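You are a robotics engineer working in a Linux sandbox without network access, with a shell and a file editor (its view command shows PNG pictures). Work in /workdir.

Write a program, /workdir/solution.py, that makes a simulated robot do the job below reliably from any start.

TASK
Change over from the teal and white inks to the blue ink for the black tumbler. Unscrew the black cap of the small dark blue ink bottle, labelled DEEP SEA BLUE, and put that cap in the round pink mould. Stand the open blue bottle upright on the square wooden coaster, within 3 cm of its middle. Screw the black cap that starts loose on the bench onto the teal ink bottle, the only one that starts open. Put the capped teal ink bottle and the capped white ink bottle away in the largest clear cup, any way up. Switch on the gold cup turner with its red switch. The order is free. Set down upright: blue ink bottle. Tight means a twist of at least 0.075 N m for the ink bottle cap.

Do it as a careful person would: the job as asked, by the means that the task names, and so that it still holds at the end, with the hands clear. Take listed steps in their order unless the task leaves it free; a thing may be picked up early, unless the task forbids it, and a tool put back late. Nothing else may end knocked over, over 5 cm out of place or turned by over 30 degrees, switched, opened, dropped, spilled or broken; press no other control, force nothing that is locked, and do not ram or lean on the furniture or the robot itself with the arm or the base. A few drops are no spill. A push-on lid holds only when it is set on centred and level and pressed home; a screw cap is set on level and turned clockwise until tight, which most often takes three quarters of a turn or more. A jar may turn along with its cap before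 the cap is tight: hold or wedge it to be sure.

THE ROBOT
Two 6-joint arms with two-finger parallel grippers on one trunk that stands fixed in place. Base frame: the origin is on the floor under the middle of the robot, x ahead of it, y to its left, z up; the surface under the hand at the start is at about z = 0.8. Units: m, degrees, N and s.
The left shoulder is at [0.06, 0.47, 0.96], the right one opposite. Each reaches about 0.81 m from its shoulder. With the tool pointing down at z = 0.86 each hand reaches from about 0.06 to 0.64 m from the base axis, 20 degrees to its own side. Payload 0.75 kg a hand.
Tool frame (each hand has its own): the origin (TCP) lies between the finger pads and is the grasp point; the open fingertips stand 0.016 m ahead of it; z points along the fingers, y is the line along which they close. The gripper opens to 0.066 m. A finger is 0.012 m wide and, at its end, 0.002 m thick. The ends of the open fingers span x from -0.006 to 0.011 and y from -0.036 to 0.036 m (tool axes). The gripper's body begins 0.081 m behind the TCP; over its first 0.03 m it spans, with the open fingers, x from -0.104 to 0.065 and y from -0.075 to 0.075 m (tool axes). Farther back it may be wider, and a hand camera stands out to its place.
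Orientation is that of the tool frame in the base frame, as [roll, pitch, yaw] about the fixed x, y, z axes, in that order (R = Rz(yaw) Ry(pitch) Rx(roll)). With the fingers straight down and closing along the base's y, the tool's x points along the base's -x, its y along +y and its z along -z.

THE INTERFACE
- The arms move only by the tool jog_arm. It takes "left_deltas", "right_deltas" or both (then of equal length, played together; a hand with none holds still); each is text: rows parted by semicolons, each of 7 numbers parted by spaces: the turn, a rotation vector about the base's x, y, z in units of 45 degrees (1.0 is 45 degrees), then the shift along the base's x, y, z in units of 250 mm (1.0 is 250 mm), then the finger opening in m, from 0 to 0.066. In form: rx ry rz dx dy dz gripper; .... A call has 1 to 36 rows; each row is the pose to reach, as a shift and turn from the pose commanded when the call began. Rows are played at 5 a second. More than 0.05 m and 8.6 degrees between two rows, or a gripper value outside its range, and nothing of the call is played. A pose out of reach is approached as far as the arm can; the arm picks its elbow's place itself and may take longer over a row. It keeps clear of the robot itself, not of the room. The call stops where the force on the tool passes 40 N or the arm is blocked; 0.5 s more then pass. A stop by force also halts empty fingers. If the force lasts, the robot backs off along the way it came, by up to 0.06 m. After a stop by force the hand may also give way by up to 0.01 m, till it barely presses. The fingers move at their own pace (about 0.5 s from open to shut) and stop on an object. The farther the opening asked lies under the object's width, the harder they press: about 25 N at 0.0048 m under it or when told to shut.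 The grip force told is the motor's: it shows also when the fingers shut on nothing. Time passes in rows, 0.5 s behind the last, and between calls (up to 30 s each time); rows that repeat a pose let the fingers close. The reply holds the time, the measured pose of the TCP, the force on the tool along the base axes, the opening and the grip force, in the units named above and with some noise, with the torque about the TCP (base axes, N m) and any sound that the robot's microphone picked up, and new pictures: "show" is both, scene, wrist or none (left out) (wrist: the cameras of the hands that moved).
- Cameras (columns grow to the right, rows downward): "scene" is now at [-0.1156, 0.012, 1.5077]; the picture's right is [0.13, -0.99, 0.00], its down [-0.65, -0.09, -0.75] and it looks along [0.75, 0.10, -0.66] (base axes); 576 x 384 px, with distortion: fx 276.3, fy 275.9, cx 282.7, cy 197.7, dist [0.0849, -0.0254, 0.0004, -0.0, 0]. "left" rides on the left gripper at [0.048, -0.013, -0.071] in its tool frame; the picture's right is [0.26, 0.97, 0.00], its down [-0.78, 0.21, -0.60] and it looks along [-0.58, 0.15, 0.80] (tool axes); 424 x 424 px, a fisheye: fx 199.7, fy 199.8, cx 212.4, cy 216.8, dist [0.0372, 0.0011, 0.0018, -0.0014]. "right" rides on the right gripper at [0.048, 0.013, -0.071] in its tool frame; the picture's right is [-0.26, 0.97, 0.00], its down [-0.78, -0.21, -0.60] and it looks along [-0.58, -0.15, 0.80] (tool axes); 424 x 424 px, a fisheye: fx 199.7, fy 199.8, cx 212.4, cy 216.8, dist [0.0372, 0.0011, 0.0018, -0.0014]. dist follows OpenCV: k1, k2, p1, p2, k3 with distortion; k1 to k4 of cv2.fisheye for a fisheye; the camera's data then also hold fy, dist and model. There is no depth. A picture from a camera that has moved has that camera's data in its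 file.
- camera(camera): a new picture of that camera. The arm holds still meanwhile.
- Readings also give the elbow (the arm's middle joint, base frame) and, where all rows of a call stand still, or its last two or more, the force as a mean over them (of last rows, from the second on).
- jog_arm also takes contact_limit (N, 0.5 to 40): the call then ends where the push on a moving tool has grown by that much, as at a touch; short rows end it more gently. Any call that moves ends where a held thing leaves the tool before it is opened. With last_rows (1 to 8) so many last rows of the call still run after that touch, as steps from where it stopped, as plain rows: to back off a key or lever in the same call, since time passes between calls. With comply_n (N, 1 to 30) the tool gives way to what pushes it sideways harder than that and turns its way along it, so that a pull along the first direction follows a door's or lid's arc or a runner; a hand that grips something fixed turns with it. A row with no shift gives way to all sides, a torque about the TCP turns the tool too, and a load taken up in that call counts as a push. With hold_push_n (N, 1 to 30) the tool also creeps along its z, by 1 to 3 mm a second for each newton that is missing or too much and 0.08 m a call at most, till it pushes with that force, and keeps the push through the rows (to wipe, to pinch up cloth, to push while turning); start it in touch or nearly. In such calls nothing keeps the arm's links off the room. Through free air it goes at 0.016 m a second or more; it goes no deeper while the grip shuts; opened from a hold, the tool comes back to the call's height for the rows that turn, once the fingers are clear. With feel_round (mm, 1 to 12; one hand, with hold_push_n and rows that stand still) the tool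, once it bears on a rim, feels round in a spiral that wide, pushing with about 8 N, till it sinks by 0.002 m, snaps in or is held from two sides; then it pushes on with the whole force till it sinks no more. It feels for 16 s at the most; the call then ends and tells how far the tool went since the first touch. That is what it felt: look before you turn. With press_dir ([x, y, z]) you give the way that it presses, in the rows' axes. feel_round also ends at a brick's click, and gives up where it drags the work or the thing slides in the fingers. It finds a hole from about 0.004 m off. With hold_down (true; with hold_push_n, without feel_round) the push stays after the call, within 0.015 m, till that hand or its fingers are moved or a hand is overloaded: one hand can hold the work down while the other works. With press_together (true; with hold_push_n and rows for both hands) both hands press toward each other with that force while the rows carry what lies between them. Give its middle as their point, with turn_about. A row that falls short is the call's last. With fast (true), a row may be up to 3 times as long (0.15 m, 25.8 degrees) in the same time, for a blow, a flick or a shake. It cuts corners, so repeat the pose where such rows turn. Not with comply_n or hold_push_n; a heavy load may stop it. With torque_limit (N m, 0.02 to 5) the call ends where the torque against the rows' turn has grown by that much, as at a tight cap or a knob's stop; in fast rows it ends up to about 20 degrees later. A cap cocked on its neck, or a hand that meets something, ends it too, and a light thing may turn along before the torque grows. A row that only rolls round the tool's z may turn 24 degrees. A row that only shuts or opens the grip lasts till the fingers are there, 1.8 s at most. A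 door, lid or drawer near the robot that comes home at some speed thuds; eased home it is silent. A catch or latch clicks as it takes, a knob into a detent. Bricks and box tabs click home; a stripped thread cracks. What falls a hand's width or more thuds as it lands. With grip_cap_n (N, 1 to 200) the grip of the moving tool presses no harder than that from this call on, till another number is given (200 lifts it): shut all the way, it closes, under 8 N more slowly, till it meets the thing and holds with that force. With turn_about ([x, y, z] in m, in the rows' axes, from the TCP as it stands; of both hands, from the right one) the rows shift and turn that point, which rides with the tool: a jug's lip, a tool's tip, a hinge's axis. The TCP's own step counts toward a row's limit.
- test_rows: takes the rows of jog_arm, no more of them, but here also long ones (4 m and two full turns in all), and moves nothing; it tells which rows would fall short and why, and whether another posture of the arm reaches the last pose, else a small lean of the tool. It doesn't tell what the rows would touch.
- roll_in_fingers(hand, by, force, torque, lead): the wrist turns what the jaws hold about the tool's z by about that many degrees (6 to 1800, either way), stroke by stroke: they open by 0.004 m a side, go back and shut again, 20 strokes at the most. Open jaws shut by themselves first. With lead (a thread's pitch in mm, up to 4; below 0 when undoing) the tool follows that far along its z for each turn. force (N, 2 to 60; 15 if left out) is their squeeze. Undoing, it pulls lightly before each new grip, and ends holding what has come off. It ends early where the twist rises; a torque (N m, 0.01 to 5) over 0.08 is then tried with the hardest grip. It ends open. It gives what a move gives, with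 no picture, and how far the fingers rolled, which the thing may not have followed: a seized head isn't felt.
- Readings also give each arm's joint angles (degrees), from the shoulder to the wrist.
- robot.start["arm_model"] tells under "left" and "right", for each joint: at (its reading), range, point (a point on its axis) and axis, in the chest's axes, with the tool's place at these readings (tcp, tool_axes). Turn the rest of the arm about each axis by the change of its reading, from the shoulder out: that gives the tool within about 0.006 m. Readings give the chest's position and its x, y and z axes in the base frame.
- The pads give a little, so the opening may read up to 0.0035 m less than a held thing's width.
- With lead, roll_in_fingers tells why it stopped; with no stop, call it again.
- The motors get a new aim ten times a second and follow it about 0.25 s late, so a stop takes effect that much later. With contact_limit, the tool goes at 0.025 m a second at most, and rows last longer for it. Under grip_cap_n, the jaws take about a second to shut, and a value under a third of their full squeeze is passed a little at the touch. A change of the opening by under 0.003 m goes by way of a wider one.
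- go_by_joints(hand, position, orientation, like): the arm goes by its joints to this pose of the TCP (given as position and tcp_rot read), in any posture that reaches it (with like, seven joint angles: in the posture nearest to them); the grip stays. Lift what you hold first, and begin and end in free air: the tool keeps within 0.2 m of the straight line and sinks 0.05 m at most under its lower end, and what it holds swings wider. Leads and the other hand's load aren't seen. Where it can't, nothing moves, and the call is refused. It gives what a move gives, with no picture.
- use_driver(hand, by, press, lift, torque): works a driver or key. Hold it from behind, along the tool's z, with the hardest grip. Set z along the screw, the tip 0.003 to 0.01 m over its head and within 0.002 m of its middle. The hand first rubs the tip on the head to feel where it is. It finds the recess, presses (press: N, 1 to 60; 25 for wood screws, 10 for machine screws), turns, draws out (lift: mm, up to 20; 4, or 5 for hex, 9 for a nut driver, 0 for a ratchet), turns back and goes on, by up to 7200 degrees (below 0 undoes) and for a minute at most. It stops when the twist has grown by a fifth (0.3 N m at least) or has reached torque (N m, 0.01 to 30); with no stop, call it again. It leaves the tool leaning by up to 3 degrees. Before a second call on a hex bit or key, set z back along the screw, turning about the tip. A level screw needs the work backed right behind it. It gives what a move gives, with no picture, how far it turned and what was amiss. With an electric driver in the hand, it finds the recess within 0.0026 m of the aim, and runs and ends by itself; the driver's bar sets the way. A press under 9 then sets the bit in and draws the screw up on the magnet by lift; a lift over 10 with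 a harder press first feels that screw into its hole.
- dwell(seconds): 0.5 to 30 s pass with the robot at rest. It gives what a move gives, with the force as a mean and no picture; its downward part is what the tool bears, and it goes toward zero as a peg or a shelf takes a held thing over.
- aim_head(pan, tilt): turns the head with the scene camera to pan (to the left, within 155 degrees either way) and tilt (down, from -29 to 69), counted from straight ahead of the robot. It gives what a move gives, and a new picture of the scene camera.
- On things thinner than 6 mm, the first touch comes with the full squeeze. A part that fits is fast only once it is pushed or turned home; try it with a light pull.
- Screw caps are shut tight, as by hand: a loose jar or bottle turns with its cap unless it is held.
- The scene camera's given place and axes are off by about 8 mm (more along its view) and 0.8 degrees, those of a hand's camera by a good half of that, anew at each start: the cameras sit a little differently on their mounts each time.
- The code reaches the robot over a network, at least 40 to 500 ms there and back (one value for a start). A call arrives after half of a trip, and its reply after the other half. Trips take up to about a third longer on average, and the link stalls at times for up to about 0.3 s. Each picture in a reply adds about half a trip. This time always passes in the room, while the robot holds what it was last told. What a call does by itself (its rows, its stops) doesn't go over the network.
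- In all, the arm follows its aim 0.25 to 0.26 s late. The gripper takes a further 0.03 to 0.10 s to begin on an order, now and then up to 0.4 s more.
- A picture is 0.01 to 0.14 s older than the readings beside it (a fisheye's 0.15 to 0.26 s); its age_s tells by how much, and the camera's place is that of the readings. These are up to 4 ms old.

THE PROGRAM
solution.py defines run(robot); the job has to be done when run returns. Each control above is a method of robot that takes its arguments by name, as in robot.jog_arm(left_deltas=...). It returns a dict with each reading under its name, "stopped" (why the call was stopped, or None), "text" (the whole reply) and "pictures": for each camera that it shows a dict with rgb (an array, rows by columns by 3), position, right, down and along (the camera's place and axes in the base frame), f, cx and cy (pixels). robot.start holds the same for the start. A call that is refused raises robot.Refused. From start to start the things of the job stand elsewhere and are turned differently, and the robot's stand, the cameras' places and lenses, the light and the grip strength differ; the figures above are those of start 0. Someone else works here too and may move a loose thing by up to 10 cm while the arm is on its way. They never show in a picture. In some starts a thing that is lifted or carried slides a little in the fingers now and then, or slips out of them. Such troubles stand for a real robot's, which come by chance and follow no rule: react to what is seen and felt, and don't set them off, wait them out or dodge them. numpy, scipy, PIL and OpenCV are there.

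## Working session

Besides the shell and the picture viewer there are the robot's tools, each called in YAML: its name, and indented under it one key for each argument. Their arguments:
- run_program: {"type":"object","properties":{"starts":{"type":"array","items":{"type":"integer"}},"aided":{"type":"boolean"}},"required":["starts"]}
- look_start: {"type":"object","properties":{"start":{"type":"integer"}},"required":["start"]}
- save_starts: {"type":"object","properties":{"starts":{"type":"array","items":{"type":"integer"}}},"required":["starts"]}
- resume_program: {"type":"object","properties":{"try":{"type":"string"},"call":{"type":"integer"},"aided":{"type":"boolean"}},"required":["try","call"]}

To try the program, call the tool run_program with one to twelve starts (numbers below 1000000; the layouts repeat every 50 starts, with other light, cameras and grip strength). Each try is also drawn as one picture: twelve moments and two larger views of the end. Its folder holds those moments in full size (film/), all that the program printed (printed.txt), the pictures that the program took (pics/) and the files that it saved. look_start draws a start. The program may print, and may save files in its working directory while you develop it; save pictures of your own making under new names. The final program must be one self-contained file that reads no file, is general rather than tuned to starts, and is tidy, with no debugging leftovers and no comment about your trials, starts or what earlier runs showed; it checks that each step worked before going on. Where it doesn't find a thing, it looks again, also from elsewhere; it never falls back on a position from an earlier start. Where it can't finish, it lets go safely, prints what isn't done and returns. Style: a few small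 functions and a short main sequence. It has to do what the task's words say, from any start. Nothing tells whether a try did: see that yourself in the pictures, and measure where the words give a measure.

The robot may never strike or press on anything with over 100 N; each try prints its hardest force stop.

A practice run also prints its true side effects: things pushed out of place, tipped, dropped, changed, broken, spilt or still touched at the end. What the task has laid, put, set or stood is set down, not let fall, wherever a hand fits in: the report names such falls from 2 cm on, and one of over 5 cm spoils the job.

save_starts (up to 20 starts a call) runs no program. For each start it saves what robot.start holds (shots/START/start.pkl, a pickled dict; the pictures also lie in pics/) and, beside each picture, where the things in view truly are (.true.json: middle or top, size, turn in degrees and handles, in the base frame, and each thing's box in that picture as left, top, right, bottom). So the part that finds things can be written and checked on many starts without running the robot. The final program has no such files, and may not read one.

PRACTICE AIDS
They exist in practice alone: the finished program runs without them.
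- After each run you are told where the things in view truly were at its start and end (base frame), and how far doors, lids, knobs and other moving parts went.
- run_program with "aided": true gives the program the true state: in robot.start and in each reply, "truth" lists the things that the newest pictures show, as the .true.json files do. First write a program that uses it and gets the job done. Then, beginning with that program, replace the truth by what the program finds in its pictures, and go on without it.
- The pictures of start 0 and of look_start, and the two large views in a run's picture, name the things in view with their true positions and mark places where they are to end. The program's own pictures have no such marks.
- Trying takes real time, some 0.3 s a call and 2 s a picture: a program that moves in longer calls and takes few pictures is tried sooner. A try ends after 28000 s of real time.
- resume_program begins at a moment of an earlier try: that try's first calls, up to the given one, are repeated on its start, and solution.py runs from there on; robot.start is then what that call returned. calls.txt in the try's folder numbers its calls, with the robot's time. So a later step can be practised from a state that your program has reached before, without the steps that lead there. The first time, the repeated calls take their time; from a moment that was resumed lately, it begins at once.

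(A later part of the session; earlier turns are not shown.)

```bash
cd /workdir; sed -n 330,720p solution.py
```

```text
BODY = [lathe((0.005, 0.0129), (0.026, 0.0129), shown=(-1, 0.025))]
CUP, CUP_WALL = ([lathe((0, 0.033), (0.09, 0.041), shown=(-1, top))] for top in (1, 0.085))
CAP_FOOT, CAP_WIDTH, BODY_WIDTH = 0.056, 0.021, 0.028

# The black part that a thing is known by, whether its body is dark (1) or white (-1), which of the LOOKS it has
# from afar, and the TCP's height and the width with which it is gripped.
Kind = namedtuple('Kind', 'mark dark look height width')
CAP = Kind(cap_shape(0), 0, 0, 0.0185, CAP_WIDTH)
WHITE = Kind(cap_shape(CAP_FOOT), -1, 1, CAP_FOOT + CAP.height, CAP_WIDTH)
DARK = WHITE._replace(dark=1, mark=cap_shape(CAP_FOOT, shown_from=CAP_FOOT + 0.002))
OPEN = Kind([lathe((0.0695, 0.0028), (0.086, 0.0015))], 1, 2, 0.045, BODY_WIDTH)


def outline(view, shape, p, R, spacing=1.5):
    """Points along a shape's silhouette, in its own frame, with their outward normals in the picture."""
    flat = [view.project(p + corners @ R.T).astype(np.float32) for corners, _ in shape]
    hulls = [cv2.convexHull(uv, returnPoints=False)[:, 0] for uv in flat]
    points, normals = [], []
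    for i, (corners, (low, high)) in enumerate(shape):
        ring = np.r_[hulls[i], hulls[i][0]]
        sides = np.diff(flat[i][ring], axis=0)
        lengths = norm(sides) + 1e-9
        at = np.interp(np.arange(0, lengths.sum(), spacing), np.r_[0, lengths.cumsum()], np.arange(len(ring)))
        k = np.minimum(at.astype(int), len(ring) - 2)
        P = corners[ring[k]] + (at - k)[:, None] * (corners[ring[k + 1]] - corners[ring[k]])
        keep = (P[:, 2] >= low) & (P[:, 2] <= high)
        for j in set(range(len(shape))) - {i}:
            other = flat[j][hulls[j]]
            keep &= [cv2.pointPolygonTest(other, uv, True) < -0.5 for uv in view.project(p + P @ R.T).tolist()]
        points.append(P[keep])
        normals.append((sides[k, ::-1] * [1, -1] / lengths[k, None])[keep])
    return np.vstack(points), np.vstack(normals)


def edges(view, uv, normals, reach):
    """How far along each normal the picture goes from dark to bright (px), and how clearly (0 to 1)."""
    t = np.arange(-reach - 1.5, reach + 1.6, 0.5)
    grey = sample(view.grey, uv[:, None] + normals[:, None] * t[:, None])
    rise, t = (grey[:, 4:] - grey[:, :-4]) / (grey.max(1, keepdims=True) + 30), t[2:-2]
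    k = 1 + np.argmax((rise * np.exp(-0.5 * (t / reach) ** 2))[:, 1:-1], axis=1)
    a, b, c = (rise[np.arange(len(k)), k + i] for i in (-1, 0, 1))
    return t[k] - 0.2 + 0.25 * np.clip((c - a) / np.maximum(2 * b - a - c, 1e-6), -2, 2), np.clip(b / 0.25, 0, 1)


def fit(views, shape, p, R=np.eye(3), shift=0.02, tilt=(4, 4, 0.01), reaches=(5, 4, 3, 2, 2)):
    """Moves a dark shape onto its silhouette. Gives its place, its axes and the share of its outline that shows.

    shift (m) and tilt (degrees) tell how unsure the given pose is, along and about its own axes."""
    firm = 0.7 / np.r_[np.broadcast_to(shift, 3), np.broadcast_to(tilt, 3)]
    x = np.zeros(6)

    def pose(y):
        return p + R @ y[:3], R @ turn(y[3:])

    for reach in reaches:
        found = []
        for view in views:
            P, normals = outline(view, shape, *pose(x))
            if len(P) < 8:
                return p, R, 0.0
            uv = np.array([view.project(q + P @ Q.T) for q, Q in map(pose, x + 1e-5 * np.eye(7, 6, -1))])
            slopes = ((uv[1:] - uv[0]) * normals).sum(2).T / 1e-5
            found.append(np.column_stack([slopes, *edges(view, uv[0], normals, reach)]))
        found = np.vstack(found)
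        J, gap, clear, step = found[:, :6], found[:, 6], found[:, 7], np.zeros(6)
        for scale in np.array([1, 0.6, 0.4, 0.25]) * reach:
            weighted = J.T * (clear / (1 + ((gap - J @ step) / scale) ** 2)) ** 2
            step = np.linalg.solve(weighted @ J + np.diag(firm ** 2), weighted @ gap - firm ** 2 * x)
        x = x + step
    return *pose(x), float(np.mean(clear * (np.abs(gap - J @ step) < 1)))


def shade(view, p, R):
    """How bright the body of a bottle at p is beside the bench around it."""
    inside, around = (sample(view.grey, view.project(p + lathe(ring)[0] @ R.T)[None])
                      for ring in ((0.012, 0.009), (0, 0.03)))
    return np.percentile(inside, 60) / np.percentile(around, 70)


def match(view, shape, p, R=np.eye(3), span=16, contrast=0.3):
    """Slides a shape's outline over the picture. Gives the best shift in pixels and how well it matches there."""
    P, normals = outline(view, shape, p, R, spacing=2)
    if len(P) < 8:
        return np.zeros(2), 0.0
    shifts = np.mgrid[-span:span + 1, -span:span + 1].reshape(2, -1).T
    uv = view.project(p + P @ R.T) + shifts[:, None]
    inside, outside = sample(view.grey, uv - 1.5 * normals), sample(view.grey, uv + 1.5 * normals)
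    steps = np.clip((outside - inside) / (outside + 30) / contrast, -0.5, 1)
    scores = np.nansum(steps, 1) / np.maximum(np.isfinite(steps).sum(1), 0.7 * len(P))
    return shifts[scores.argmax()], scores.max()


# Finding things

def cap_rings(z):
    return [(z, 0.0105, 0.85), (z + 0.013, 0.0105, 0.85), (z + 0.016, 0.0056, 0.85), (z + 0.034, 0.005, 0.85)]


# A cap, a capped and an open bottle from afar, as rings: height, radius, how much darker than the bench.
LOOKS = [cap_rings(0),
         [(0, 0.0138, 0.35), (0.043, 0.0138, 0.3), (0.055, 0.008, 0.4), *cap_rings(0.056)],
         [(0, 0.0138, 0.45), (0.043, 0.0138, 0.45), (0.055, 0.008, 0.25), (0.069, 0.007, 0.25),
          (0.07, 0.003, 0.7), (0.086, 0.0015, 0.7)]]


def level_grid(step, middle=(0.39, 0, BENCH), half=(0.18, 0.5)):
    """Points so far apart on a level rectangle, which by default is the bench's working area."""
    counts = [round(h / step) for h in np.broadcast_to(half, 2)]
    xs, ys = (m + step * np.arange(-count, count + 1) for m, count in zip(middle, counts))
    return np.stack([*np.meshgrid(xs, ys, indexing='ij'), np.full((len(xs), len(ys)), middle[2])], -1)


def paint(view, rings, p):
    """How a thing at p would darken the 41 by 41 pixels round the point 0.04 above its foot."""
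    canvas, rings = np.zeros((164, 164), np.float32), np.array(rings)
    for z in np.arange(0, rings[-1, 0], 0.002):
        radius, dark = (np.interp(z, rings[:, 0], rings[:, i]) for i in (1, 2))
        uv = view.project(p + lathe((z, radius))[0]) - view.project(p + UP * 0.04)
        cv2.fillConvexPoly(canvas, np.rint(uv * 4 + 81.5).astype(np.int32), dark)
    return cv2.GaussianBlur(cv2.resize(canvas, (41, 41), interpolation=cv2.INTER_AREA), None, 0.7)


def small_things(view):
    """The small dark things on the bench: for each, its fit and foot as any of the LOOKS, and its body's darkness."""
    around = cv2.morphologyEx(cv2.GaussianBlur(view.grey, None, 1), cv2.MORPH_CLOSE, np.ones((19, 19)))
    cells = level_grid(0.002, (0.39, 0, BENCH + 0.04), (0.19, 0.42)).reshape(-1, 3)
    u, v = np.clip(np.rint(view.project(cells)).astype(int), 34, np.array(around.shape[::-1]) - 35).T
    open_bench = cv2.erode(around, np.ones((13, 13))) > 0.55 * np.median(around[v, u])
    dark = (1 - view.grey / (around + 1)) * open_bench * (np.ptp(view.rgb, axis=2) < 0.22 * around)
    things = []
    for _ in range(12):
        k = cv2.GaussianBlur(dark, None, 2)[v, u].argmax()
        patch, guesses = dark[v[k] - 34:v[k] + 35, u[k] - 34:u[k] + 35], []
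        for rings in LOOKS:
            image = paint(view, rings, cells[k] - UP * 0.04)
            covers = cv2.dilate(image, np.ones((3, 3)))[6:-6, 6:-6][::-1, ::-1] > 0.2
            gain = np.where(covers, 2 * cv2.matchTemplate(patch, image, cv2.TM_CCORR) - (image ** 2).sum(), -99)
            row, column = np.unravel_index(gain.argmax(), gain.shape)
            foot = slide([view], cells[k], [column - 14, row - 14]) - UP * 0.04
            guesses.append((gain.max(), foot, patch[row:row + 41, column:column + 41], image))
        _, _, under, image = guesses[1]
        body = np.percentile(under[(image > 0.15) & (cv2.dilate(image, np.ones((3, 3))) < 0.45)], [20, 90]) @ [-0.5, 1]
        gain, foot, under, image = max(guesses, key=lambda guess: guess[0])
        under[cv2.dilate(image, np.ones((5, 5))) > 0.15] = 0
        if gain > 4 and foot[0] < 0.55:
            things.append(([guess[0] for guess in guesses], [guess[1] for guess in guesses], body))
    return things


def search(view, shape, cells, step, contrast=0.3):
    """The place among these cells, so far apart, at which a shape's outline matches best, and how well."""
    middle = shape[0][0].mean(0)

    def near(p, reach):
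        span = int(norm(view.project(p + middle + reach * LEVEL) - view.project(p + middle)).max()) + 2
        pixels, score = match(view, shape, p, span=span, contrast=contrast)
        return slide([view], p + middle, pixels) - middle, score
    rough = sorted((near(p, 0.6 * step) for p in cells.reshape(-1, 3)), key=lambda found: -found[1])
    return max((near(p, 0.003) for p, _ in rough[:3]), key=lambda found: found[1])


def balanced(view):
    """The picture's colours as shares of the bench's."""
    rgb = sample(view.rgb, view.project(level_grid(0.01))).reshape(-1, 3)
    return view.rgb / np.median(rgb[rgb.mean(1) > 0.6 * np.percentile(rgb, 90)], 0)


def find_cup(view, cells, step, shape=CUP):
    """The large clear cup is a little darker than the bench, so what is dark or coloured is left out."""
    rgb, faint = balanced(view), copy.copy(view)
    pale = (rgb.mean(2) > 0.45) & (np.ptp(rgb, axis=2) < 0.22)
    faint.grey = np.where(pale, cv2.GaussianBlur(view.grey, None, 0.6), np.nan)
    return search(faint, shape, cells, step, 0.06)


def find_colour(view, tint, size, grid):
    """The middle of a coloured patch of this size in a level grid, and how much of the patch shows."""
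    rgb = sample(balanced(view), view.project(grid))
    patch = tint(*np.moveaxis(rgb / (rgb.max(-1, keepdims=True) + 0.01), -1, 0)) & (rgb.max(-1) > 0.25)
    patch, n = cv2.medianBlur(patch.astype(np.float32), 3), size / norm(grid[0, 1] - grid[0, 0])
    score = cv2.GaussianBlur(patch, None, 0.3 * n) - cv2.GaussianBlur(patch, None, 0.7 * n)
    peak = grid[np.unravel_index(score.argmax(), score.shape)]
    points = grid[(patch > 0) & (norm(grid - peak) < 0.75 * size)]
    if len(points) > 8:
        peak = np.r_[cv2.minAreaRect(points[:, :2].astype(np.float32))[0], peak[2]]
    return peak, score.max() / 0.55


def pink(r, g, b):
    return np.minimum(r, b) - g > 0.07


def wood(r, g, b):
    return (r - b > 0.25) & (g - b > 0.1) & (g > 0.6)


def red(r, g, b):
    return (g < 0.58) & (b < 0.58) & (g - b < 0.2) & (r > 0.9)


# Handling things

# The heights of an empty and a loaded hand on its way, and how far from its shoulder a hand works upright.
HOVER, CARRY, FAR = BENCH + 0.13, BENCH + 0.19, 0.55

# In tool axes: the middle of the pads, and sections through a finger as z, the span in x and the span in y.
PADS = np.array([0.0025, 0, 0])
FINGER_BULK = [(0.016, (-0.006, 0.011), (0, 0.003)), (-0.005, (-0.007, 0.014), (0, 0.009)),
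               (-0.02, (-0.009, 0.018), (0, 0.014)), (-0.045, (-0.015, 0.035), (0, 0.026)),
               (-0.07, (-0.02, 0.04, 0.07), (-0.01, 0.03))]


def at(p, z):
    return np.array([p[0], p[1], z])


def apart(p, q):
    return norm((p - q)[..., :2])


def park(arm):
    spot = arm.shoulder + [0.24, 0, 0.16]
    if norm(arm.p - spot) > 0.04:
        arm.lean = np.zeros(3)
        arm.swing(spot, arm.axes(spot, 0), [0, -20, 0, 90, 0, 109, 0])


def back_off(arm):
    arm.move(arm.p - arm.R[:, 2] * 0.09, within=0.02, pace=0.02)
    park(arm)


def roll_to(arm, roll):
    if abs(roll - arm.roll) > 4:
        arm.spin(roll - arm.roll)


def travel(arm, p, roll=None, tilt=0.0, within=0.004):
    """Rises first, goes across, and only then comes down to p."""
    height = max(p[2], min(arm.p[2], CARRY))
    for spot in (at(arm.p, height), at(p, height), p):
        if norm(spot - arm.p) > 0.008 or spot is p:
            R = arm.axes(spot, arm.roll, max(tilt, arm.tilt_for(spot)))
            arm.move(spot, R, within if spot is p else 0.015, tries=2)
    if roll is not None:
        roll_to(arm, roll)


def see_fingers(views, p, R, opening, span, tilt):
    """Where a hand that is thought to be at p, R shows in these views."""
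    shape, tips = finger_shape(opening), R[:, 2] * 0.012
    pixels = [match(view, shape, p, R, span)[0] for view in views]
    p = slide(views, p + tips, pixels, np.eye(3) if len(views) > 1 else views[0].axes.T[:2]) - tips
    return fit(views, shape, p, R, 0.01, tilt, (10, 8, 6, 4, 3, 2, 2))


def calibrate(arm):
    """Finds where the hand's camera truly sits, by the fingertips in its picture."""
    for roll in (0, 90, -90):
        roll_to(arm, roll)
        p, _, score = see_fingers([arm.look()], arm.p, arm.R, WIDE, 26, 0.01)
        if score > 0.5:
            arm.mount = arm.mount + (arm.p - p) @ arm.R
            return
    raise Trouble('the fingertips were not seen')


def locate(arm, kind, p, roll, tilt, keep_out):
    """Finds an upright thing near p and measures it from two sides, and by it how the hand truly leans."""
    seed, shape = p, kind.mark + BODY * (kind.dark > 0)
    arm.grip(WIDE)
    for half in (0.05, 0.02):
        travel(arm, at(p, HOVER), roll - np.copysign(90, roll), tilt)
        views, cells = [arm.look()], level_grid(0.02, p, half).reshape(-1, 3)
        for q, _ in keep_out:
            cells = cells[apart(cells, p) <= apart(cells, q) + 0.01]
        p, score = search(views[0], shape, cells, 0.02)
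        need(score > 0.5 and apart(p, seed) < 0.05, 'it was not seen', NotSeen)
        if apart(p, arm.p) < 0.015:
            break
    roll_to(arm, roll)
    views.append(arm.look())
    p, R, _ = fit(views[:1], shape, p, shift=(0.02, 0.02, 0.002), tilt=(2, 2, 0.01))
    p, R, score = fit(views, shape, p, R, reaches=(10, 8, 6, 4, 3, 2, 2))
    marked = max(match(view, kind.mark, p, R, 1)[1] for view in views)
    body = np.mean([shade(view, p, R) for view in views])
    p = arm.p + R.T @ (p - arm.p)
    need(score > 0.5 and marked > 0.85 and kind.dark * (body - 0.55) < 0.05, 'it was not seen', NotSeen)
    need(abs(p[2] - BENCH) < 0.02 and R[2, 2] > np.cos(np.radians(10)), 'it was not seen upright', NotSeen)
    arm.learn_lean(R)
    return at(p, arm.bench)


def track(arm, kind, p):
    """Follows a thing by its mark. A cap's size also tells the bench's height; a nozzle is too thin for that."""
    depth = 0.0001 if kind is OPEN else 0.002
    q, _, score = fit([arm.look()], kind.mark, p, shift=(0.005, 0.005, depth), tilt=0.01, reaches=(8, 6, 4, 3, 2, 2))
    need(score > (0.35 if kind is OPEN else 0.5), 'it is no longer where it was seen', NotSeen)
    return q


def descend(arm, kind, p, heights, roll, tilt=0.0):
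    """Comes down over a thing through these heights, following it in the hand's picture."""
    R = arm.axes(p, roll, tilt)
    for i, height in enumerate([*heights, heights[-1], heights[-1]]):
        if i < len(heights) or apart(arm.p + arm.R @ PADS, p) > 0.0015:
            arm.step(p + UP * height - R @ PADS, R, 0.01)
            p = track(arm, kind, p)
    return p


def crowding(points, others, margin):
    """How far these points come within a margin of the other things, given as (foot, radius)."""
    return sum(max(0, radius + margin - np.min(apart(points, q))) for q, radius in others)


def free_roll(arm, p, others, liked):
    """The roll at which the fingers at p keep farthest from the other things."""
    hand = np.array([[x, side * (0.0185 + y), z] for z, xs, ys in FINGER_BULK if p[2] - z < BENCH + 0.1
                     for side in (1, -1) for x in xs for y in ys])
    return min(range(-160, 161, 10),
               key=lambda roll: crowding(p + hand @ arm.axes(p, roll).T, others, 0.02) + 1e-5 * abs(roll - liked))


def take(arm, kind, p, roll, tilt=0.0):
    """Grips a measured thing, and notes where its foot is in the hand and where it came from."""
    arm.grip(kind.width + 0.016)
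    p = descend(arm, kind, p, kind.height + np.array([0.035, 0.012, 0.004, 0]), roll, tilt)
    arm.foot, arm.origin, arm.bench = (p - arm.p) @ arm.R * [1, 0, 1], (p, roll, tilt), p[2]
    arm.load, arm.gripped = kind, arm.grip(0)
    need(abs(arm.width - kind.width + 0.002) < 0.004, 'it was not gripped well')


def check_grip(arm):
    need(abs(arm.width - arm.gripped) < 0.003, 'it slid in the fingers')


def touch_down(arm, p, R):
    """Lowers the held thing until it is borne, which is about where its foot gets to p."""
    p = p - R @ arm.foot
    arm.step(p + UP * 0.012, R, 0.01, learn=False)
    pace = np.clip(8 * arm.give, 0.003, 0.006)
    for height in np.arange(0.006 - 2 * pace, -0.02, -pace):
        need(arm.holds, 'it slipped out of the fingers')
        arm.step(p + UP * height, R, 0.004, learn=False)
        if arm.p[2] > p[2] + height + pace / 2:
            return
    raise Trouble('it could not be set down')


def let_go(arm):
    """Stops pressing, opens the fingers and rises clear."""
    arm.step(arm.p, arm.R, learn=False)
    arm.grip(arm.width + 0.013)
    arm.load = None
    arm.move(arm.p + UP * 0.035, within=0.01, tries=1, pace=0.01)
    travel(arm, at(arm.p, max(HOVER, arm.p[2])), within=0.02)


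def put_back(arm):
    """Sets the held thing down where it was taken from."""
    p, roll, tilt = arm.origin
    if norm(arm.p + arm.R @ arm.foot - p) > 0.01:
        travel(arm, at(p, CARRY + 0.02), roll, tilt)
        if arm.width < arm.gripped - 0.005:
            arm.foot, arm.gripped = arm.foot + UP * 0.012, arm.width
        touch_down(arm, p, arm.axes(p, roll, tilt))
    let_go(arm)


def grip_place(kind):
    """How far from its foot a lying thing is gripped, and its radius there."""
    return (0.032, BODY_WIDTH / 2) if kind.dark else (0.007, CAP_WIDTH / 2)


def laid(kind, yaw):
    """The same thing lying with its top toward yaw. Its foot is now the point of the bench under the grip."""
    (along, radius), R = grip_place(kind), Rot.from_euler('ZY', [yaw, 90 if kind.dark else 105], degrees=True)
    mark = [(R.apply(corners - UP * along) + UP * radius, (-1, 1)) for corners, _ in kind.mark]
    return kind._replace(mark=mark, height=0.018, width=2 * radius)


def take_lying(arm, kind, p):
    """Finds a thing that lies near p and grips it from above, with its top on the side of the camera."""
    roll = 0
    arm.grip(WIDE)
    for half in (0.05, 0, 0):
        travel(arm, at(p, HOVER), roll)
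        view, cells = arm.look(), level_grid(0.05, at(p, arm.bench), half)
        found = {yaw: search(view, laid(kind, yaw).mark, cells, 0.05) for yaw in range(0, 360, 15)}
```

```bash
cd /workdir; sed -n 720,1160p solution.py
```

```text
        found = {yaw: search(view, laid(kind, yaw).mark, cells, 0.05) for yaw in range(0, 360, 15)}
        yaw, (p, _) = max(found.items(), key=lambda item: item[1][1])
        p, R, score = fit([view], laid(kind, yaw).mark, p, shift=(0.01, 0.01, 0.002), tilt=(0.01, 0.01, 10))
        yaw += np.degrees(angle(R, np.eye(3))[2])
        roll = np.clip((arm.heading(p) - yaw) % 360 - 180, -170, 170)
        need(score > 0.6, 'it was not seen lying', NotSeen)
    roll_to(arm, roll)
    lying, tilt = laid(kind, yaw), arm.tilt_for(p + UP * 0.02)
    take(arm, lying, descend(arm, lying, p, (0.1, 0.075), roll, tilt), roll, tilt)
    arm.load = kind


def stand_up(arm, spot):
    """Lays the held thing at this spot, grips it anew with the hand at a slant, and rolls it upright."""
    (along, radius), roll = grip_place(arm.load), arm.heading(spot)
    first, last = (turn([0, 180 - slant, 0]) for slant in ((46, 40) if arm.load.dark else (43, 35)))
    travel(arm, at(arm.p, HOVER))
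    travel(arm, at(spot, HOVER), roll)
    touch_down(arm, spot, arm.axes(spot, roll))
    arm.step(arm.p, arm.R, learn=False)
    gripped = at(arm.p + arm.R @ arm.foot, spot[2] + radius)
    arm.grip(2 * radius + 0.012)
    arm.move(arm.p + UP * 0.006, tries=1)
    arm.move(gripped - first @ [0.005, 0, 0.007], first, within=0.002, tries=2, pace=0.01)
    arm.foot, arm.origin = (gripped + LEVEL[0] * along - arm.p) @ arm.R * [1, 0, 1], (spot, roll, 0)
    arm.grip(0)
    check_grip(arm)
    arm.move(arm.p + UP * 0.06, within=0.01, pace=0.015)
    arm.spin(-np.copysign(180, arm.wrist))
    touch_down(arm, spot, last @ turn(UP * 180))
    let_go(arm)


def stands(arm, kind, p):
    """Whether a thing that was just left at p shows there, upright."""
    q, score = search(arm.look(), kind.mark + BODY * (kind.dark > 0), level_grid(0.01, p, 0.01), 0.01)
    return score > 0.45


def hangs(arm):
    """Lifts a bottle's cap a little. If the bottle comes along, it stays the same in the hand's picture."""
    arm.step(arm.p, arm.R, learn=False)
    before = arm.look()
    u, v = np.rint(before.project(arm.p + arm.R @ (PADS + UP * 0.07))).astype(int)
    with suppress(Slipped):
        arm.move(arm.p + UP * 0.035, tries=1, pace=0.006)
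    patches = arm.look().grey[v - 20:v + 20, u - 20:u + 20], before.grey[v - 16:v + 16, u - 16:u + 16]
    alike = cv2.matchTemplate(*patches, cv2.TM_CCOEFF_NORMED).max()
    return alike > 0.7


def comes_off(arm):
    """Lifts an undone cap off, unless its bottle comes along. A cap that slips back on is gripped again."""
    foot, notes = arm.p + arm.R @ arm.foot, (arm.origin, arm.bench)
    if hangs(arm) and arm.holds:
        return False
    arm.load, arm.foot, arm.gripped = CAP, arm.foot - UP * CAP_FOOT, arm.width
    with suppress(Slipped):
        arm.move(at(arm.p, foot[2] + 0.13), tries=1, pace=0.01)
    if not arm.holds:
        with suppress(NotSeen):
            take(arm, DARK, foot, arm.roll)
            arm.origin, arm.bench = notes
            return comes_off(arm)
    return True


def uncap(arm, p):
    """Stands the held bottle at p and turns its loosened cap off, pressing so that the bottle stays."""
    for push in (5, 7, 9, 11):
        roll_to(arm, 165)
        touch_down(arm, p, arm.axes(p, 165, arm.tilt_for(p + UP * 0.09)))
        arm.step(arm.p - UP * 0.003, arm.R, 0.004, push=push, learn=False)
        arm.spin(-330)
        if comes_off(arm):
            return
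    raise Trouble('the cap did not come off')


def screw_on(arm, p, roll):
    """Sets the held cap on the open bottle at p and turns it till the bottle hangs from it."""
    R = arm.axes(p, roll)
    seat = p + UP * CAP_FOOT - R @ arm.foot
    check_grip(arm)
    arm.step(seat + UP * 0.036, R, 0.005)
    for height in (0.022, 0.019, 0.017):
        arm.step(seat + UP * height, R, 0.004)
        if apart(arm.p, seat) < 0.001:
            break
    for height, push in ((0.007, 0), (0.002, 7)):
        arm.step(seat + UP * height, R, 0.004, push, learn=False)
        if arm.p[2] - seat[2] > 0.013:
            break
    else:
        arm.spin(320, -0.003)
    askew = arm.p[2] - seat[2] > 0.006
    need(hangs(arm) or not arm.holds, 'the thread did not take')
    arm.load, arm.foot = DARK, arm.foot + UP * CAP_FOOT
    if askew and arm.holds:
        uncap(arm, p)
        raise Trouble('the cap sat askew')
    arm.origin = p, 0, 0


def hand_over(turner, holder):
    """Takes the bottle that hangs in the turner's fingers by its body, with the other hand held level."""
    side = np.sign(turner.shoulder[1])
    body = turner.p + turner.R @ turner.foot + UP * 0.025
    want = holder.axes(body, 0, 90)
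    ahead, offset, twist = want[:, 2], np.zeros(3), np.eye(3)
    holder.grip(0)
    holder.swing(body - ahead * 0.1, want, [abs(holder.heading(body)), 0, 0, 130, 0, -40, 0])
    for opening, gap, span, rolls in ((0, 0.065, 75, (120, 65)), (WIDE, 0.05, 8, (65, 120))):
        holder.opening = opening
        holder.move(body - ahead * gap - offset, twist.T @ want, tries=2)
        views = []
        for roll in rolls:
            roll_to(turner, -roll * side)
            views.append(turner.look())
        p, R, score = see_fingers(views, holder.p + offset, twist @ holder.R, opening, span, (6, 1, 6))
        offset, twist = p - holder.p, R @ holder.R.T
        need(score > 0.4, 'the other hand was not seen')
    check_grip(turner)
    holder.move(body + ahead * 0.004 - offset, twist.T @ want, within=0.0015, pace=0.015)
    holder.grip(0)
    need(abs(holder.width - BODY_WIDTH + 0.003) < 0.004, 'the bottle was not gripped well by its body')


@contextmanager
def steadied(turner, holder):
    """Brings the held bottle up between the arms, where the other hand holds it for a while."""
    side = np.sign(turner.shoulder[1])
    travel(turner, np.array([0.42, 0.12 * side, 1.045]), -120 * side)
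    check_grip(turner)
    pose = turner.p, turner.R
    try:
        hand_over(turner, holder)
        yield
    finally:
        if holder.holds and turner.width < CAP_WIDTH - 0.003:
            turner.grip(0.045)
            turner.move(*pose, within=0.0015)
            turner.grip(0)
        holder.grip(WIDE)
        back_off(holder)


def above(arm, p, height, roll, finder):
    """Goes over a thing near p by the hand's camera, and gives its place."""
    for _ in range(4):
        travel(arm, at(p - arm.axes(p, roll)[:, 0] * 0.035, height), roll)
        check_grip(arm)
        view = arm.look()
        p, score = finder(view, p)
        need(score > 0.68, 'the place for it was not seen')
        if apart(p, view.position) < 0.035:
            return p
    raise Trouble('the place for it could not be reached')


def track_cup(arm, cup):
    """Follows the cup in the hand's picture."""
    seen, score = find_cup(arm.look(), level_grid(0.01, cup, 0.01), 0.01)
    need(score > 0.45, 'the cup is no longer where it was seen')
    return seen


def into_cup(arm, cup, roll):
    """Stands the held bottle in the cup, by the wall that lies on the narrow side of the hand."""
    cup = above(arm, cup, CARRY, roll, lambda view, p: find_cup(view, level_grid(0.03, p, 0.12), 0.03))
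    side = -arm.axes(cup, roll)[:, 0]
    for height, out in ((0.105, 0.015), (0.07, 0.019), (0.035, 0.019)):
        R = arm.axes(cup, roll, arm.tilt_for(cup + side * out + UP * (height + arm.foot[2])))
        arm.step(cup + side * out + UP * height - R @ arm.foot, R, 0.015)
        cup = track_cup(arm, cup)
    foot = cup + side * 0.017 + UP * 0.002
    touch_down(arm, foot, arm.axes(foot, roll, arm.tilt_for(foot + UP * 0.09)))
    kind, foot = arm.load, arm.p + arm.R @ arm.foot
    let_go(arm)
    track_cup(arm, cup)
    need(stands(arm, kind, foot), 'the bottle is not seen in the cup')


def rock(arm, p):
    """Presses the far end of the red rocker near p, the one marked ON, with the shut fingertips."""
    arm.grip(WIDE)
    for height in (0.07, 0.03, 0.015):
        tilt = max(25, arm.tilt_for(p + UP * 0.02, spare=0.02))
        R = arm.axes(p, 170, tilt)
        travel(arm, p + UP * height - R[:, 2] * 0.016, 170, tilt)
        p, score = find_colour(arm.look(), red, 0.02, level_grid(0.0005, p, 0.06))
        need(score > 0.4, 'the switch was not seen')
    arm.grip(0)
    arm.link.now['heard'] = ''
    for out in (0.012, 0.015, 0.009):
        tip = p + [out, 0, 0] - R[:, 2] * 0.016
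        arm.move(tip + UP * 0.012, R, tries=2, pace=0.01)
        arm.step(tip - UP * 0.003, R, 0.005, push=5, learn=False)
        arm.step(tip + UP * 0.015, R, 0.01, learn=False)
        if 'click' in arm.link.now['heard']:
            return
    raise Trouble('the switch did not click')


# The job

# The flat things: tint, width and the height at which they show.
FLAT = {'mould': (pink, 0.1, 0.81), 'coaster': (wood, 0.11, 0.812)}
RADII = {'mould': 0.05, 'coaster': 0.05, 'cup': 0.042}


class Job:
    """The job's steps, and what is known of the bench."""

    def __init__(self, robot):
        self.link = Link(robot)
        self.left, self.right = self.arms = Arm(self.link, 'left'), Arm(self.link, 'right')
        self.dropped, self.unmoved, self.loose_cap = None, [], []

    def clear_hands(self, but=None):
        """Sets down what the hands hold and parks the arms."""
        for arm in self.arms:
            if arm is but:
                continue
            if arm.holds:
                put_back(arm)
            if arm.load:
                self.dropped, arm.load = (arm.load, arm.p), None
            if arm.p[2] < CARRY:
                travel(arm, at(arm.p, CARRY), within=0.03)
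            park(arm)

    def survey(self, pan):
        """Looks over the bench with the head's camera. Only a second look takes in the edge of the arm's reach."""
        self.clear_hands()
        view = self.view = View(self.link.call('aim_head', pan=pan, tilt=52)['pictures']['scene'])
        self.place = {name: find_colour(view, tint, size, level_grid(0.004, (0.39, 0, z)))[0]
                      for name, (tint, size, z) in FLAT.items()}
        cells = level_grid(0.04)
        self.place['cup'] = find_cup(view, cells[self.left.span(cells) < (0.68 if pan else 0.61)], 0.04, CUP_WALL)[0]
        self.things, self.keep_out = small_things(view), [(p, RADII[name]) for name, p in self.place.items()]

    def likely(self, kind):
        """The places on the open bench where such a thing may stand, the likeliest first."""
        look, dark = kind.look, kind.dark * (kind is not OPEN)

        def likeness(thing):
            fits, _, body = thing
            return min(1.2, fits[look] / max(*np.delete(fits, look), 15)) + dark * np.clip(body, 0.15, 0.6)
        feet = [feet[look] for _, feet, _ in sorted(self.things, key=likeness, reverse=True)]
        return [p for p in feet if not crowding(p, self.keep_out, -0.005)]

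    def others(self, p):
        """The feet and radii of the things that were seen, save the one at p."""
        small = [(feet[np.argmax(fits)], 0.014) for fits, feet, _ in self.things if apart(feet, p).min() > 0.015]
        return self.keep_out + small

    def relay(self, arm, kind, p, others):
        """Brings a thing to a free spot where this arm's hand can stand upright over it."""
        near = arm if arm.span(p) < 0.59 else min(self.arms, key=lambda arm: arm.span(p))
        self.clear_hands(but=near)
        seed, p = p, locate(near, kind, p, 0, near.tilt_for(p + UP * kind.height), self.keep_out)
        others = [(q + p - seed, radius) for q, radius in others]
        tilt = near.tilt_for(p + UP * (kind.height + 0.015))
        take(near, kind, p, 0, tilt)
        spots = level_grid(0.01, (0.37, 0, p[2]), (0.13, 0.3))
        spots = spots[(arm.stretch(spots) < FAR - 0.025) & (near.stretch(spots) < 0.57)]
        spot = min(spots, key=lambda q: norm(q - p) + 10 * crowding(q, others, 0.055))
        clear = not crowding(np.linspace(p, spot, 30), others, 0.025)
        travel(near, at(spot, near.p[2] + (0.015 if clear else 0.11)), tilt=tilt)
        touch_down(near, spot, near.axes(spot, 0, tilt))
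        let_go(near)
        return spot, others

    def seek(self, arm, kind, liked, gripped=True):
        """Finds a thing with the hand's camera. Gives its foot and a roll that is free for gripping it."""
        for p in self.likely(kind)[:2]:
            others = self.unmoved = self.others(p)
            with suppress(NotSeen):
                for _ in range(2):
                    if arm.stretch(p) > FAR:
                        p, others = self.relay(arm, kind, p, others)
                    self.clear_hands(but=arm)
                    roll = free_roll(arm, p + UP * kind.height, others, liked) if gripped else liked
                    p = locate(arm, kind, p, roll, 0, self.keep_out)
                    if arm.stretch(p) < FAR + 0.01:
                        return p, roll
        raise NotSeen('it was not found')

    def recover(self):
        """Looks for a thing that slipped out of the fingers, and stands it up again if it lies."""
        kind, lost_at = self.dropped
        unmoved = [(q, radius) for q, radius in self.unmoved if radius < 0.05]
        strays = [feet[0] for _, feet, _ in self.things if not crowding(feet[0], unmoved, 0.012)]
        around = [p for p in level_grid(0.1, at(lost_at, BENCH), 0.1).reshape(-1, 3) if 0.18 < p[0] < 0.52]
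        for p in sorted(strays + around, key=lambda p: apart(p, lost_at))[:7]:
            arm = min(self.arms, key=lambda arm: arm.span(p))
            with suppress(NotSeen):
                self.clear_hands(but=arm)
                take_lying(arm, kind, p)
                spots = level_grid(0.02, (0.37, 0, arm.bench), (0.08, 0.24))
                behind = np.outer(np.linspace(0, 0.13, 9), LEVEL[0])
                spot = min(spots[arm.span(spots) < 0.52],
                           key=lambda q: apart(q, p) + 10 * crowding(q - behind, self.unmoved, 0.08))
                stand_up(arm, spot)
                self.dropped = kind, spot
                return

    def hold(self, arm, kind, liked):
        """Fetches a thing, unless the hand still has it from the step before."""
        if not arm.holds:
            take(arm, kind, *self.seek(arm, kind, liked))

    def over(self, arm, name, roll):
        """Brings the held thing down to just over the middle of the coaster or mould, and gives that middle."""
        tint, size, z = FLAT[name]

        def finder(view, p):
            return find_colour(view, tint, size, level_grid(0.003, p, 0.2))
        p = above(arm, at(self.place[name], z), BENCH + 0.17, roll, finder)
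        travel(arm, p + UP * (0.03 + arm.foot[2]))
        seen, score = finder(arm.look(), p)
        need(score > 0.4 and apart(seen, p) < 0.02, f'the {name} is no longer where it was seen')
        return p

    def calibrate_hands(self):
        for arm in self.arms:
            calibrate(arm)

    def put_white_in_cup(self):
        self.hold(self.left, WHITE, 90)
        into_cup(self.left, self.place['cup'], 90)

    def loosen_blue_cap(self):
        arm = self.right
        self.hold(arm, DARK, 130)
        with steadied(arm, self.left):
            arm.spin(-50, rate=10)
            arm.spin(-220, 0.002)
            need(abs(arm.read('moment')[2]) < 0.2, 'the fingers only slid round the cap')

    def open_blue_on_coaster(self):
        arm = self.right
        self.loose_cap = [(p, 0.04) for p in self.likely(CAP)[:1]]
        self.hold(arm, DARK, 130)
        p = self.over(arm, 'coaster', 165)
        p = p + at(arm.shoulder - p, 0) / arm.span(p) * np.clip(arm.stretch(p) - FAR, 0, 0.012)
        uncap(arm, p)
        if not stands(arm, OPEN, p):
            print('not done: the open blue bottle is not seen upright on the middle of the coaster')

    def put_blue_cap_in_mould(self):
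        arm = self.right
        self.keep_out += self.loose_cap
        self.hold(arm, CAP, 0)
        roll = np.clip(arm.roll, -160, 160)
        mould = at(self.over(arm, 'mould', roll), BENCH + 0.003)
        touch_down(arm, mould, arm.axes(mould, roll))
        let_go(arm)
        need(stands(arm, CAP, mould), 'the cap is not seen in the mould')

    def put_cap_on_teal(self):
        """The empty hand first learns the way down onto the nozzle, which the held cap will hide."""
        arm = self.left
        p, _ = self.seek(arm, OPEN, -160, gripped=False)
        p = descend(arm, OPEN, p, [0.135], -160)
        arm.grip(0.04)
        lean, drift = arm.lean, descend(arm, OPEN, p, (0.11, 0.092), -160) - p
        self.things.append(([0, 0, 1], [p] * 3, 0))
        self.hold(arm, CAP, -160)
        travel(arm, at(arm.p, HOVER))
        arm.lean = lean
        travel(arm, p + UP * 0.145, -160)
        p = descend(arm, OPEN, p, [0.135], -160) + drift
        screw_on(arm, p, -160)

    def tighten_teal_cap(self):
        arm = self.left
        self.hold(arm, DARK, -130)
        with steadied(arm, self.right):
            stopped = arm.spin(270, rate=8, torque_limit=0.13)['stopped']
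            need('torque' in (stopped or '') and arm.width > CAP_WIDTH - 0.003, 'the cap did not get tight')

    def put_teal_in_cup(self):
        self.hold(self.left, DARK, -90)
        into_cup(self.left, self.place['cup'], -90)

    def switch_on(self):
        p, score = find_colour(self.view, red, 0.02, level_grid(0.002, (0.67, 0.2, 0.945), (0.1, 0.25)))
        need(score > 0.4, 'the switch was not seen')
        try:
            rock(self.left, p)
        finally:
            back_off(self.left)

    def attempt(self, step):
        """Tries a step, and after a trouble frees the hands and looks again from another angle."""
        lost = False
        for pan in (0, 15, -15, 5, -5, 10, -10):
            try:
                if pan or not any(arm.holds for arm in self.arms):
                    self.survey(pan)
                if lost and self.dropped:
                    self.recover()
                    self.survey(pan)
                step()
                self.dropped = None
                return True
            except (Trouble, ValueError, cv2.error) as trouble:
                print(f'{step.__name__}: {trouble}')
                lost = isinstance(trouble, NotSeen)
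        return False

    def rest(self):
        """Leaves the hands empty and clear of the things."""
        for _ in range(3):
            with suppress(Trouble):
                self.clear_hands()
        self.dropped = None


def run(robot):
    job = Job(robot)
    ready = job.attempt(job.calibrate_hands)
    for steps in ([job.put_white_in_cup],
                  [job.loosen_blue_cap, job.open_blue_on_coaster, job.put_blue_cap_in_mould],
                  [job.put_cap_on_teal, job.tighten_teal_cap, job.put_teal_in_cup],
                  [job.switch_on]):
        while ready and steps and job.attempt(steps[0]):
            steps.pop(0)
        for step in steps:
            print('not done:', step.__name__.replace('_', ' '))
        job.rest()
```

run_program:
  starts: [68,71,74]
  aided: true

```text
start 68: the program ran to its end; ended at 461 s after 277 calls; force stops 0; side effects: none; picture: runs/037_start68/film.png
truly, at the start (base frame, m): blue ink bottle middle [0.35, -0.1, 0.843], turned -90.0 degrees; coaster mould middle [0.361, -0.283, 0.807], turned 81.0 degrees; wooden coaster middle [0.491, -0.188, 0.806], turned 172.0 degrees; teal ink bottle middle [0.491, -0.061, 0.843], turned -89.0 degrees; large mixing cup middle [0.491, 0.154, 0.845], turned 111.0 degrees; white ink bottle middle [0.35, 0.25, 0.843], turned -90.0 degrees; turner switch middle [0.7, 0.254, 0.941], turned to -12.0 degrees (shut -12.0, open 12.0); ink bottle cap middle [0.35, 0.25, 0.873], turned -90.0 degrees; ink bottle cap middle [0.37, 0.13, 0.817], turned -90.0 degrees; ink bottle cap middle [0.35, -0.1, 0.873], turned -90.0 degrees; ink bottle cap middle [0.646, -0.479, 0.873], turned -91.0 degrees
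truly, at the end (base frame, m): blue ink bottle middle [0.483, -0.194, 0.855], turned -43.0 degrees; coaster mould middle [0.36, -0.282, 0.807], turned 80.0 degrees; wooden coaster middle [0.491, -0.188, 0.806], turned 172.0 degrees; teal ink bottle middle [0.511, 0.164, 0.847], turned -114.0 degrees; large mixing cup middle [0.5, 0.156, 0.845], turned 103.0 degrees; white ink bottle middle [0.49, 0.143, 0.847], turned -101.0 degrees; turner switch middle [0.7, 0.254, 0.941], turned to 12.0 degrees (shut -12.0, open 12.0); ink bottle cap middle [0.35, -0.28, 0.821], turned -174.0 degrees; mixing cup middle [0.575, 0.455, 0.833], turned -108.0 degrees; mixing cup middle [0.565, 0.37, 0.833], turned -94.0 degrees; sponge middle [0.57, 0.61, 0.816]; ink bottle cap middle [0.646, -0.479, 0.873], turned -91.0 degrees; ink bottle cap middle [0.646, -0.429, 0.873], turned -69.0 degrees; ink bottle cap middle [0.647, -0.373, 0.873], turned -89.0 degrees; ink bottle cap middle [0.511, 0.164, 0.877], turned -129.0 degrees; ink bottle cap middle [0.49, 0.143, 0.877], turned -101.0 degrees
truly, parts that move: turner switch turns from -12 (shut) to 12 (open) degrees: -12 at the start, -12 to 12 on the way, 12 at the end; drive socket turns from 0 (shut) to 360 (open) degrees: 0 at the start, 0 to 81.8 on the way, 81.8 at the end

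start 71: the program ran to its end; ended at 478 s after 281 calls; force stops 0; side effects: none; picture: runs/037_start71/film.png
truly, at the start (base frame, m): blue ink bottle middle [0.3, -0.2, 0.843], turned -90.0 degrees; coaster mould middle [0.295, -0.441, 0.807], turned -163.0 degrees; wooden coaster middle [0.393, -0.224, 0.806], turned 75.0 degrees; teal ink bottle middle [0.444, -0.041, 0.843], turned 45.0 degrees; large mixing cup middle [0.434, 0.069, 0.845], turned -127.0 degrees; white ink bottle middle [0.3, 0.15, 0.843], turned -90.0 degrees; turner switch middle [0.65, 0.154, 0.941], turned to -12.0 degrees (shut -12.0, open 12.0); ink bottle cap middle [0.3, 0.15, 0.873], turned -90.0 degrees; ink bottle cap middle [0.3, -0.2, 0.873], turned -90.0 degrees; ink bottle cap middle [0.32, 0.03, 0.817], turned -90.0 degrees; mixing cup middle [0.515, 0.27, 0.833], turned -94.0 degrees
truly, at the end (base frame, m): blue ink bottle middle [0.399, -0.219, 0.855], turned -58.0 degrees; coaster mould middle [0.296, -0.441, 0.807], turned -164.0 degrees; wooden coaster middle [0.394, -0.223, 0.806], turned 75.0 degrees; teal ink bottle middle [0.448, 0.079, 0.847], turned 45.0 degrees; large mixing cup middle [0.436, 0.069, 0.845], turned -126.0 degrees; white ink bottle middle [0.425, 0.057, 0.847], turned -83.0 degrees; turner switch middle [0.65, 0.154, 0.941], turned to 12.0 degrees (shut -12.0, open 12.0); ink bottle cap middle [0.298, -0.441, 0.821], turned 127.0 degrees; sponge middle [0.52, 0.51, 0.816]; mixing cup middle [0.525, 0.355, 0.833], turned -108.0 degrees; used cup middle [0.5, 0.625, 0.833], turned -110.0 degrees; ink bottle cap middle [0.597, -0.473, 0.873], turned -89.0 degrees; ink bottle cap middle [0.596, -0.529, 0.873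], turned -69.0 degrees; ink bottle cap middle [0.596, -0.579, 0.873], turned -91.0 degrees; mixing cup middle [0.515, 0.27, 0.833], turned -94.0 degrees; red ink bottle middle [0.597, -0.473, 0.843], turned -89.0 degrees
truly, parts that move: turner switch turns from -12 (shut) to 12 (open) degrees: -12 at the start, -12 to 12 on the way, 12 at the end; drive socket turns from 0 (shut) to 360 (open) degrees: 0 at the start, 0 to 84.4 on the way, 84.4 at the end

start 74: the program ran to its end; ended at 389 s after 250 calls; force stops 0; side effects: none; picture: runs/037_start74/film.png
truly, at the start (base frame, m): blue ink bottle middle [0.3, -0.15, 0.843], turned -90.0 degrees; coaster mould middle [0.358, -0.43, 0.807], turned -49.0 degrees; wooden coaster middle [0.408, -0.145, 0.806], turned 35.0 degrees; teal ink bottle middle [0.261, -0.036, 0.843], turned -171.0 degrees; large mixing cup middle [0.404, 0.32, 0.845], turned 35.0 degrees; white ink bottle middle [0.3, 0.2, 0.843], turned -90.0 degrees; turner switch middle [0.65, 0.204, 0.941], turned to -12.0 degrees (shut -12.0, open 12.0); ink bottle cap middle [0.3, 0.2, 0.873], turned -90.0 degrees; ink bottle cap middle [0.32, 0.08, 0.817], turned -90.0 degrees; ink bottle cap middle [0.596, -0.479, 0.873], turned -69.0 degrees; ink bottle cap middle [0.596, -0.529, 0.873], turned -91.0 degrees; ink bottle cap middle [0.597, -0.423, 0.873], turned -89.0 degrees; mixing cup middle [0.515, 0.32, 0.833], turned -94.0 degrees; ink bottle cap middle [0.3, -0.15, 0.873], turned -90.0 degrees; drive socket middle [0.65, 0.153, 0.896], turned to 0.0 degrees (shut 0.0, open 360.0); orange ink bottle middle [0.596, -0.479, 0.843], turned -69.0 degrees
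truly, at the end (base frame, m): blue ink bottle middle [0.399, -0.145, 0.855], turned -23.0 degrees; coaster mould middle [0.358, -0.43, 0.807], turned -49.0 degrees; wooden coaster middle [0.408, -0.145, 0.806], turned 35.0 degrees; teal ink bottle middle [0.415, 0.335, 0.847], turned -174.0 degrees; large mixing cup middle [0.408, 0.321, 0.845], turned 38.0 degrees; white ink bottle middle [0.404, 0.306, 0.847], turned -64.0 degrees; turner switch middle [0.65, 0.204, 0.941], turned to 12.0 degrees (shut -12.0, open 12.0); ink bottle cap middle [0.415, 0.335, 0.877], turned -116.0 degrees; ink bottle cap middle [0.404, 0.306, 0.877], turned -64.0 degrees; ink bottle cap middle [0.352, -0.419, 0.821], turned 167.0 degrees; mixing cup middle [0.525, 0.405, 0.833], turned -108.0 degrees; sponge middle [0.52, 0.56, 0.816]; mixing cup middle [0.515, 0.32, 0.833], turned -94.0 degrees; ink bottle cap middle [0.596, -0.479, 0.873], turned -69.0 degrees; ink bottle cap middle [0.596, -0.529, 0.873], turned -91.0 degrees; ink bottle cap middle [0.597, -0.423, 0.873], turned -89.0 degrees
truly, parts that move: turner switch turns from -12 (shut) to 12 (open) degrees: -12 at the start, -12 to 12 on the way, 12 at the end; drive socket turns from 0 (shut) to 360 (open) degrees: 0 at the start, 0 to 80.2 on the way, 80.2 at the end; kitchen scale tare button slides from 0 (shut) to 2 (open) mm: -0 at the start, -0 to -0 on the way, -0 at the end
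```

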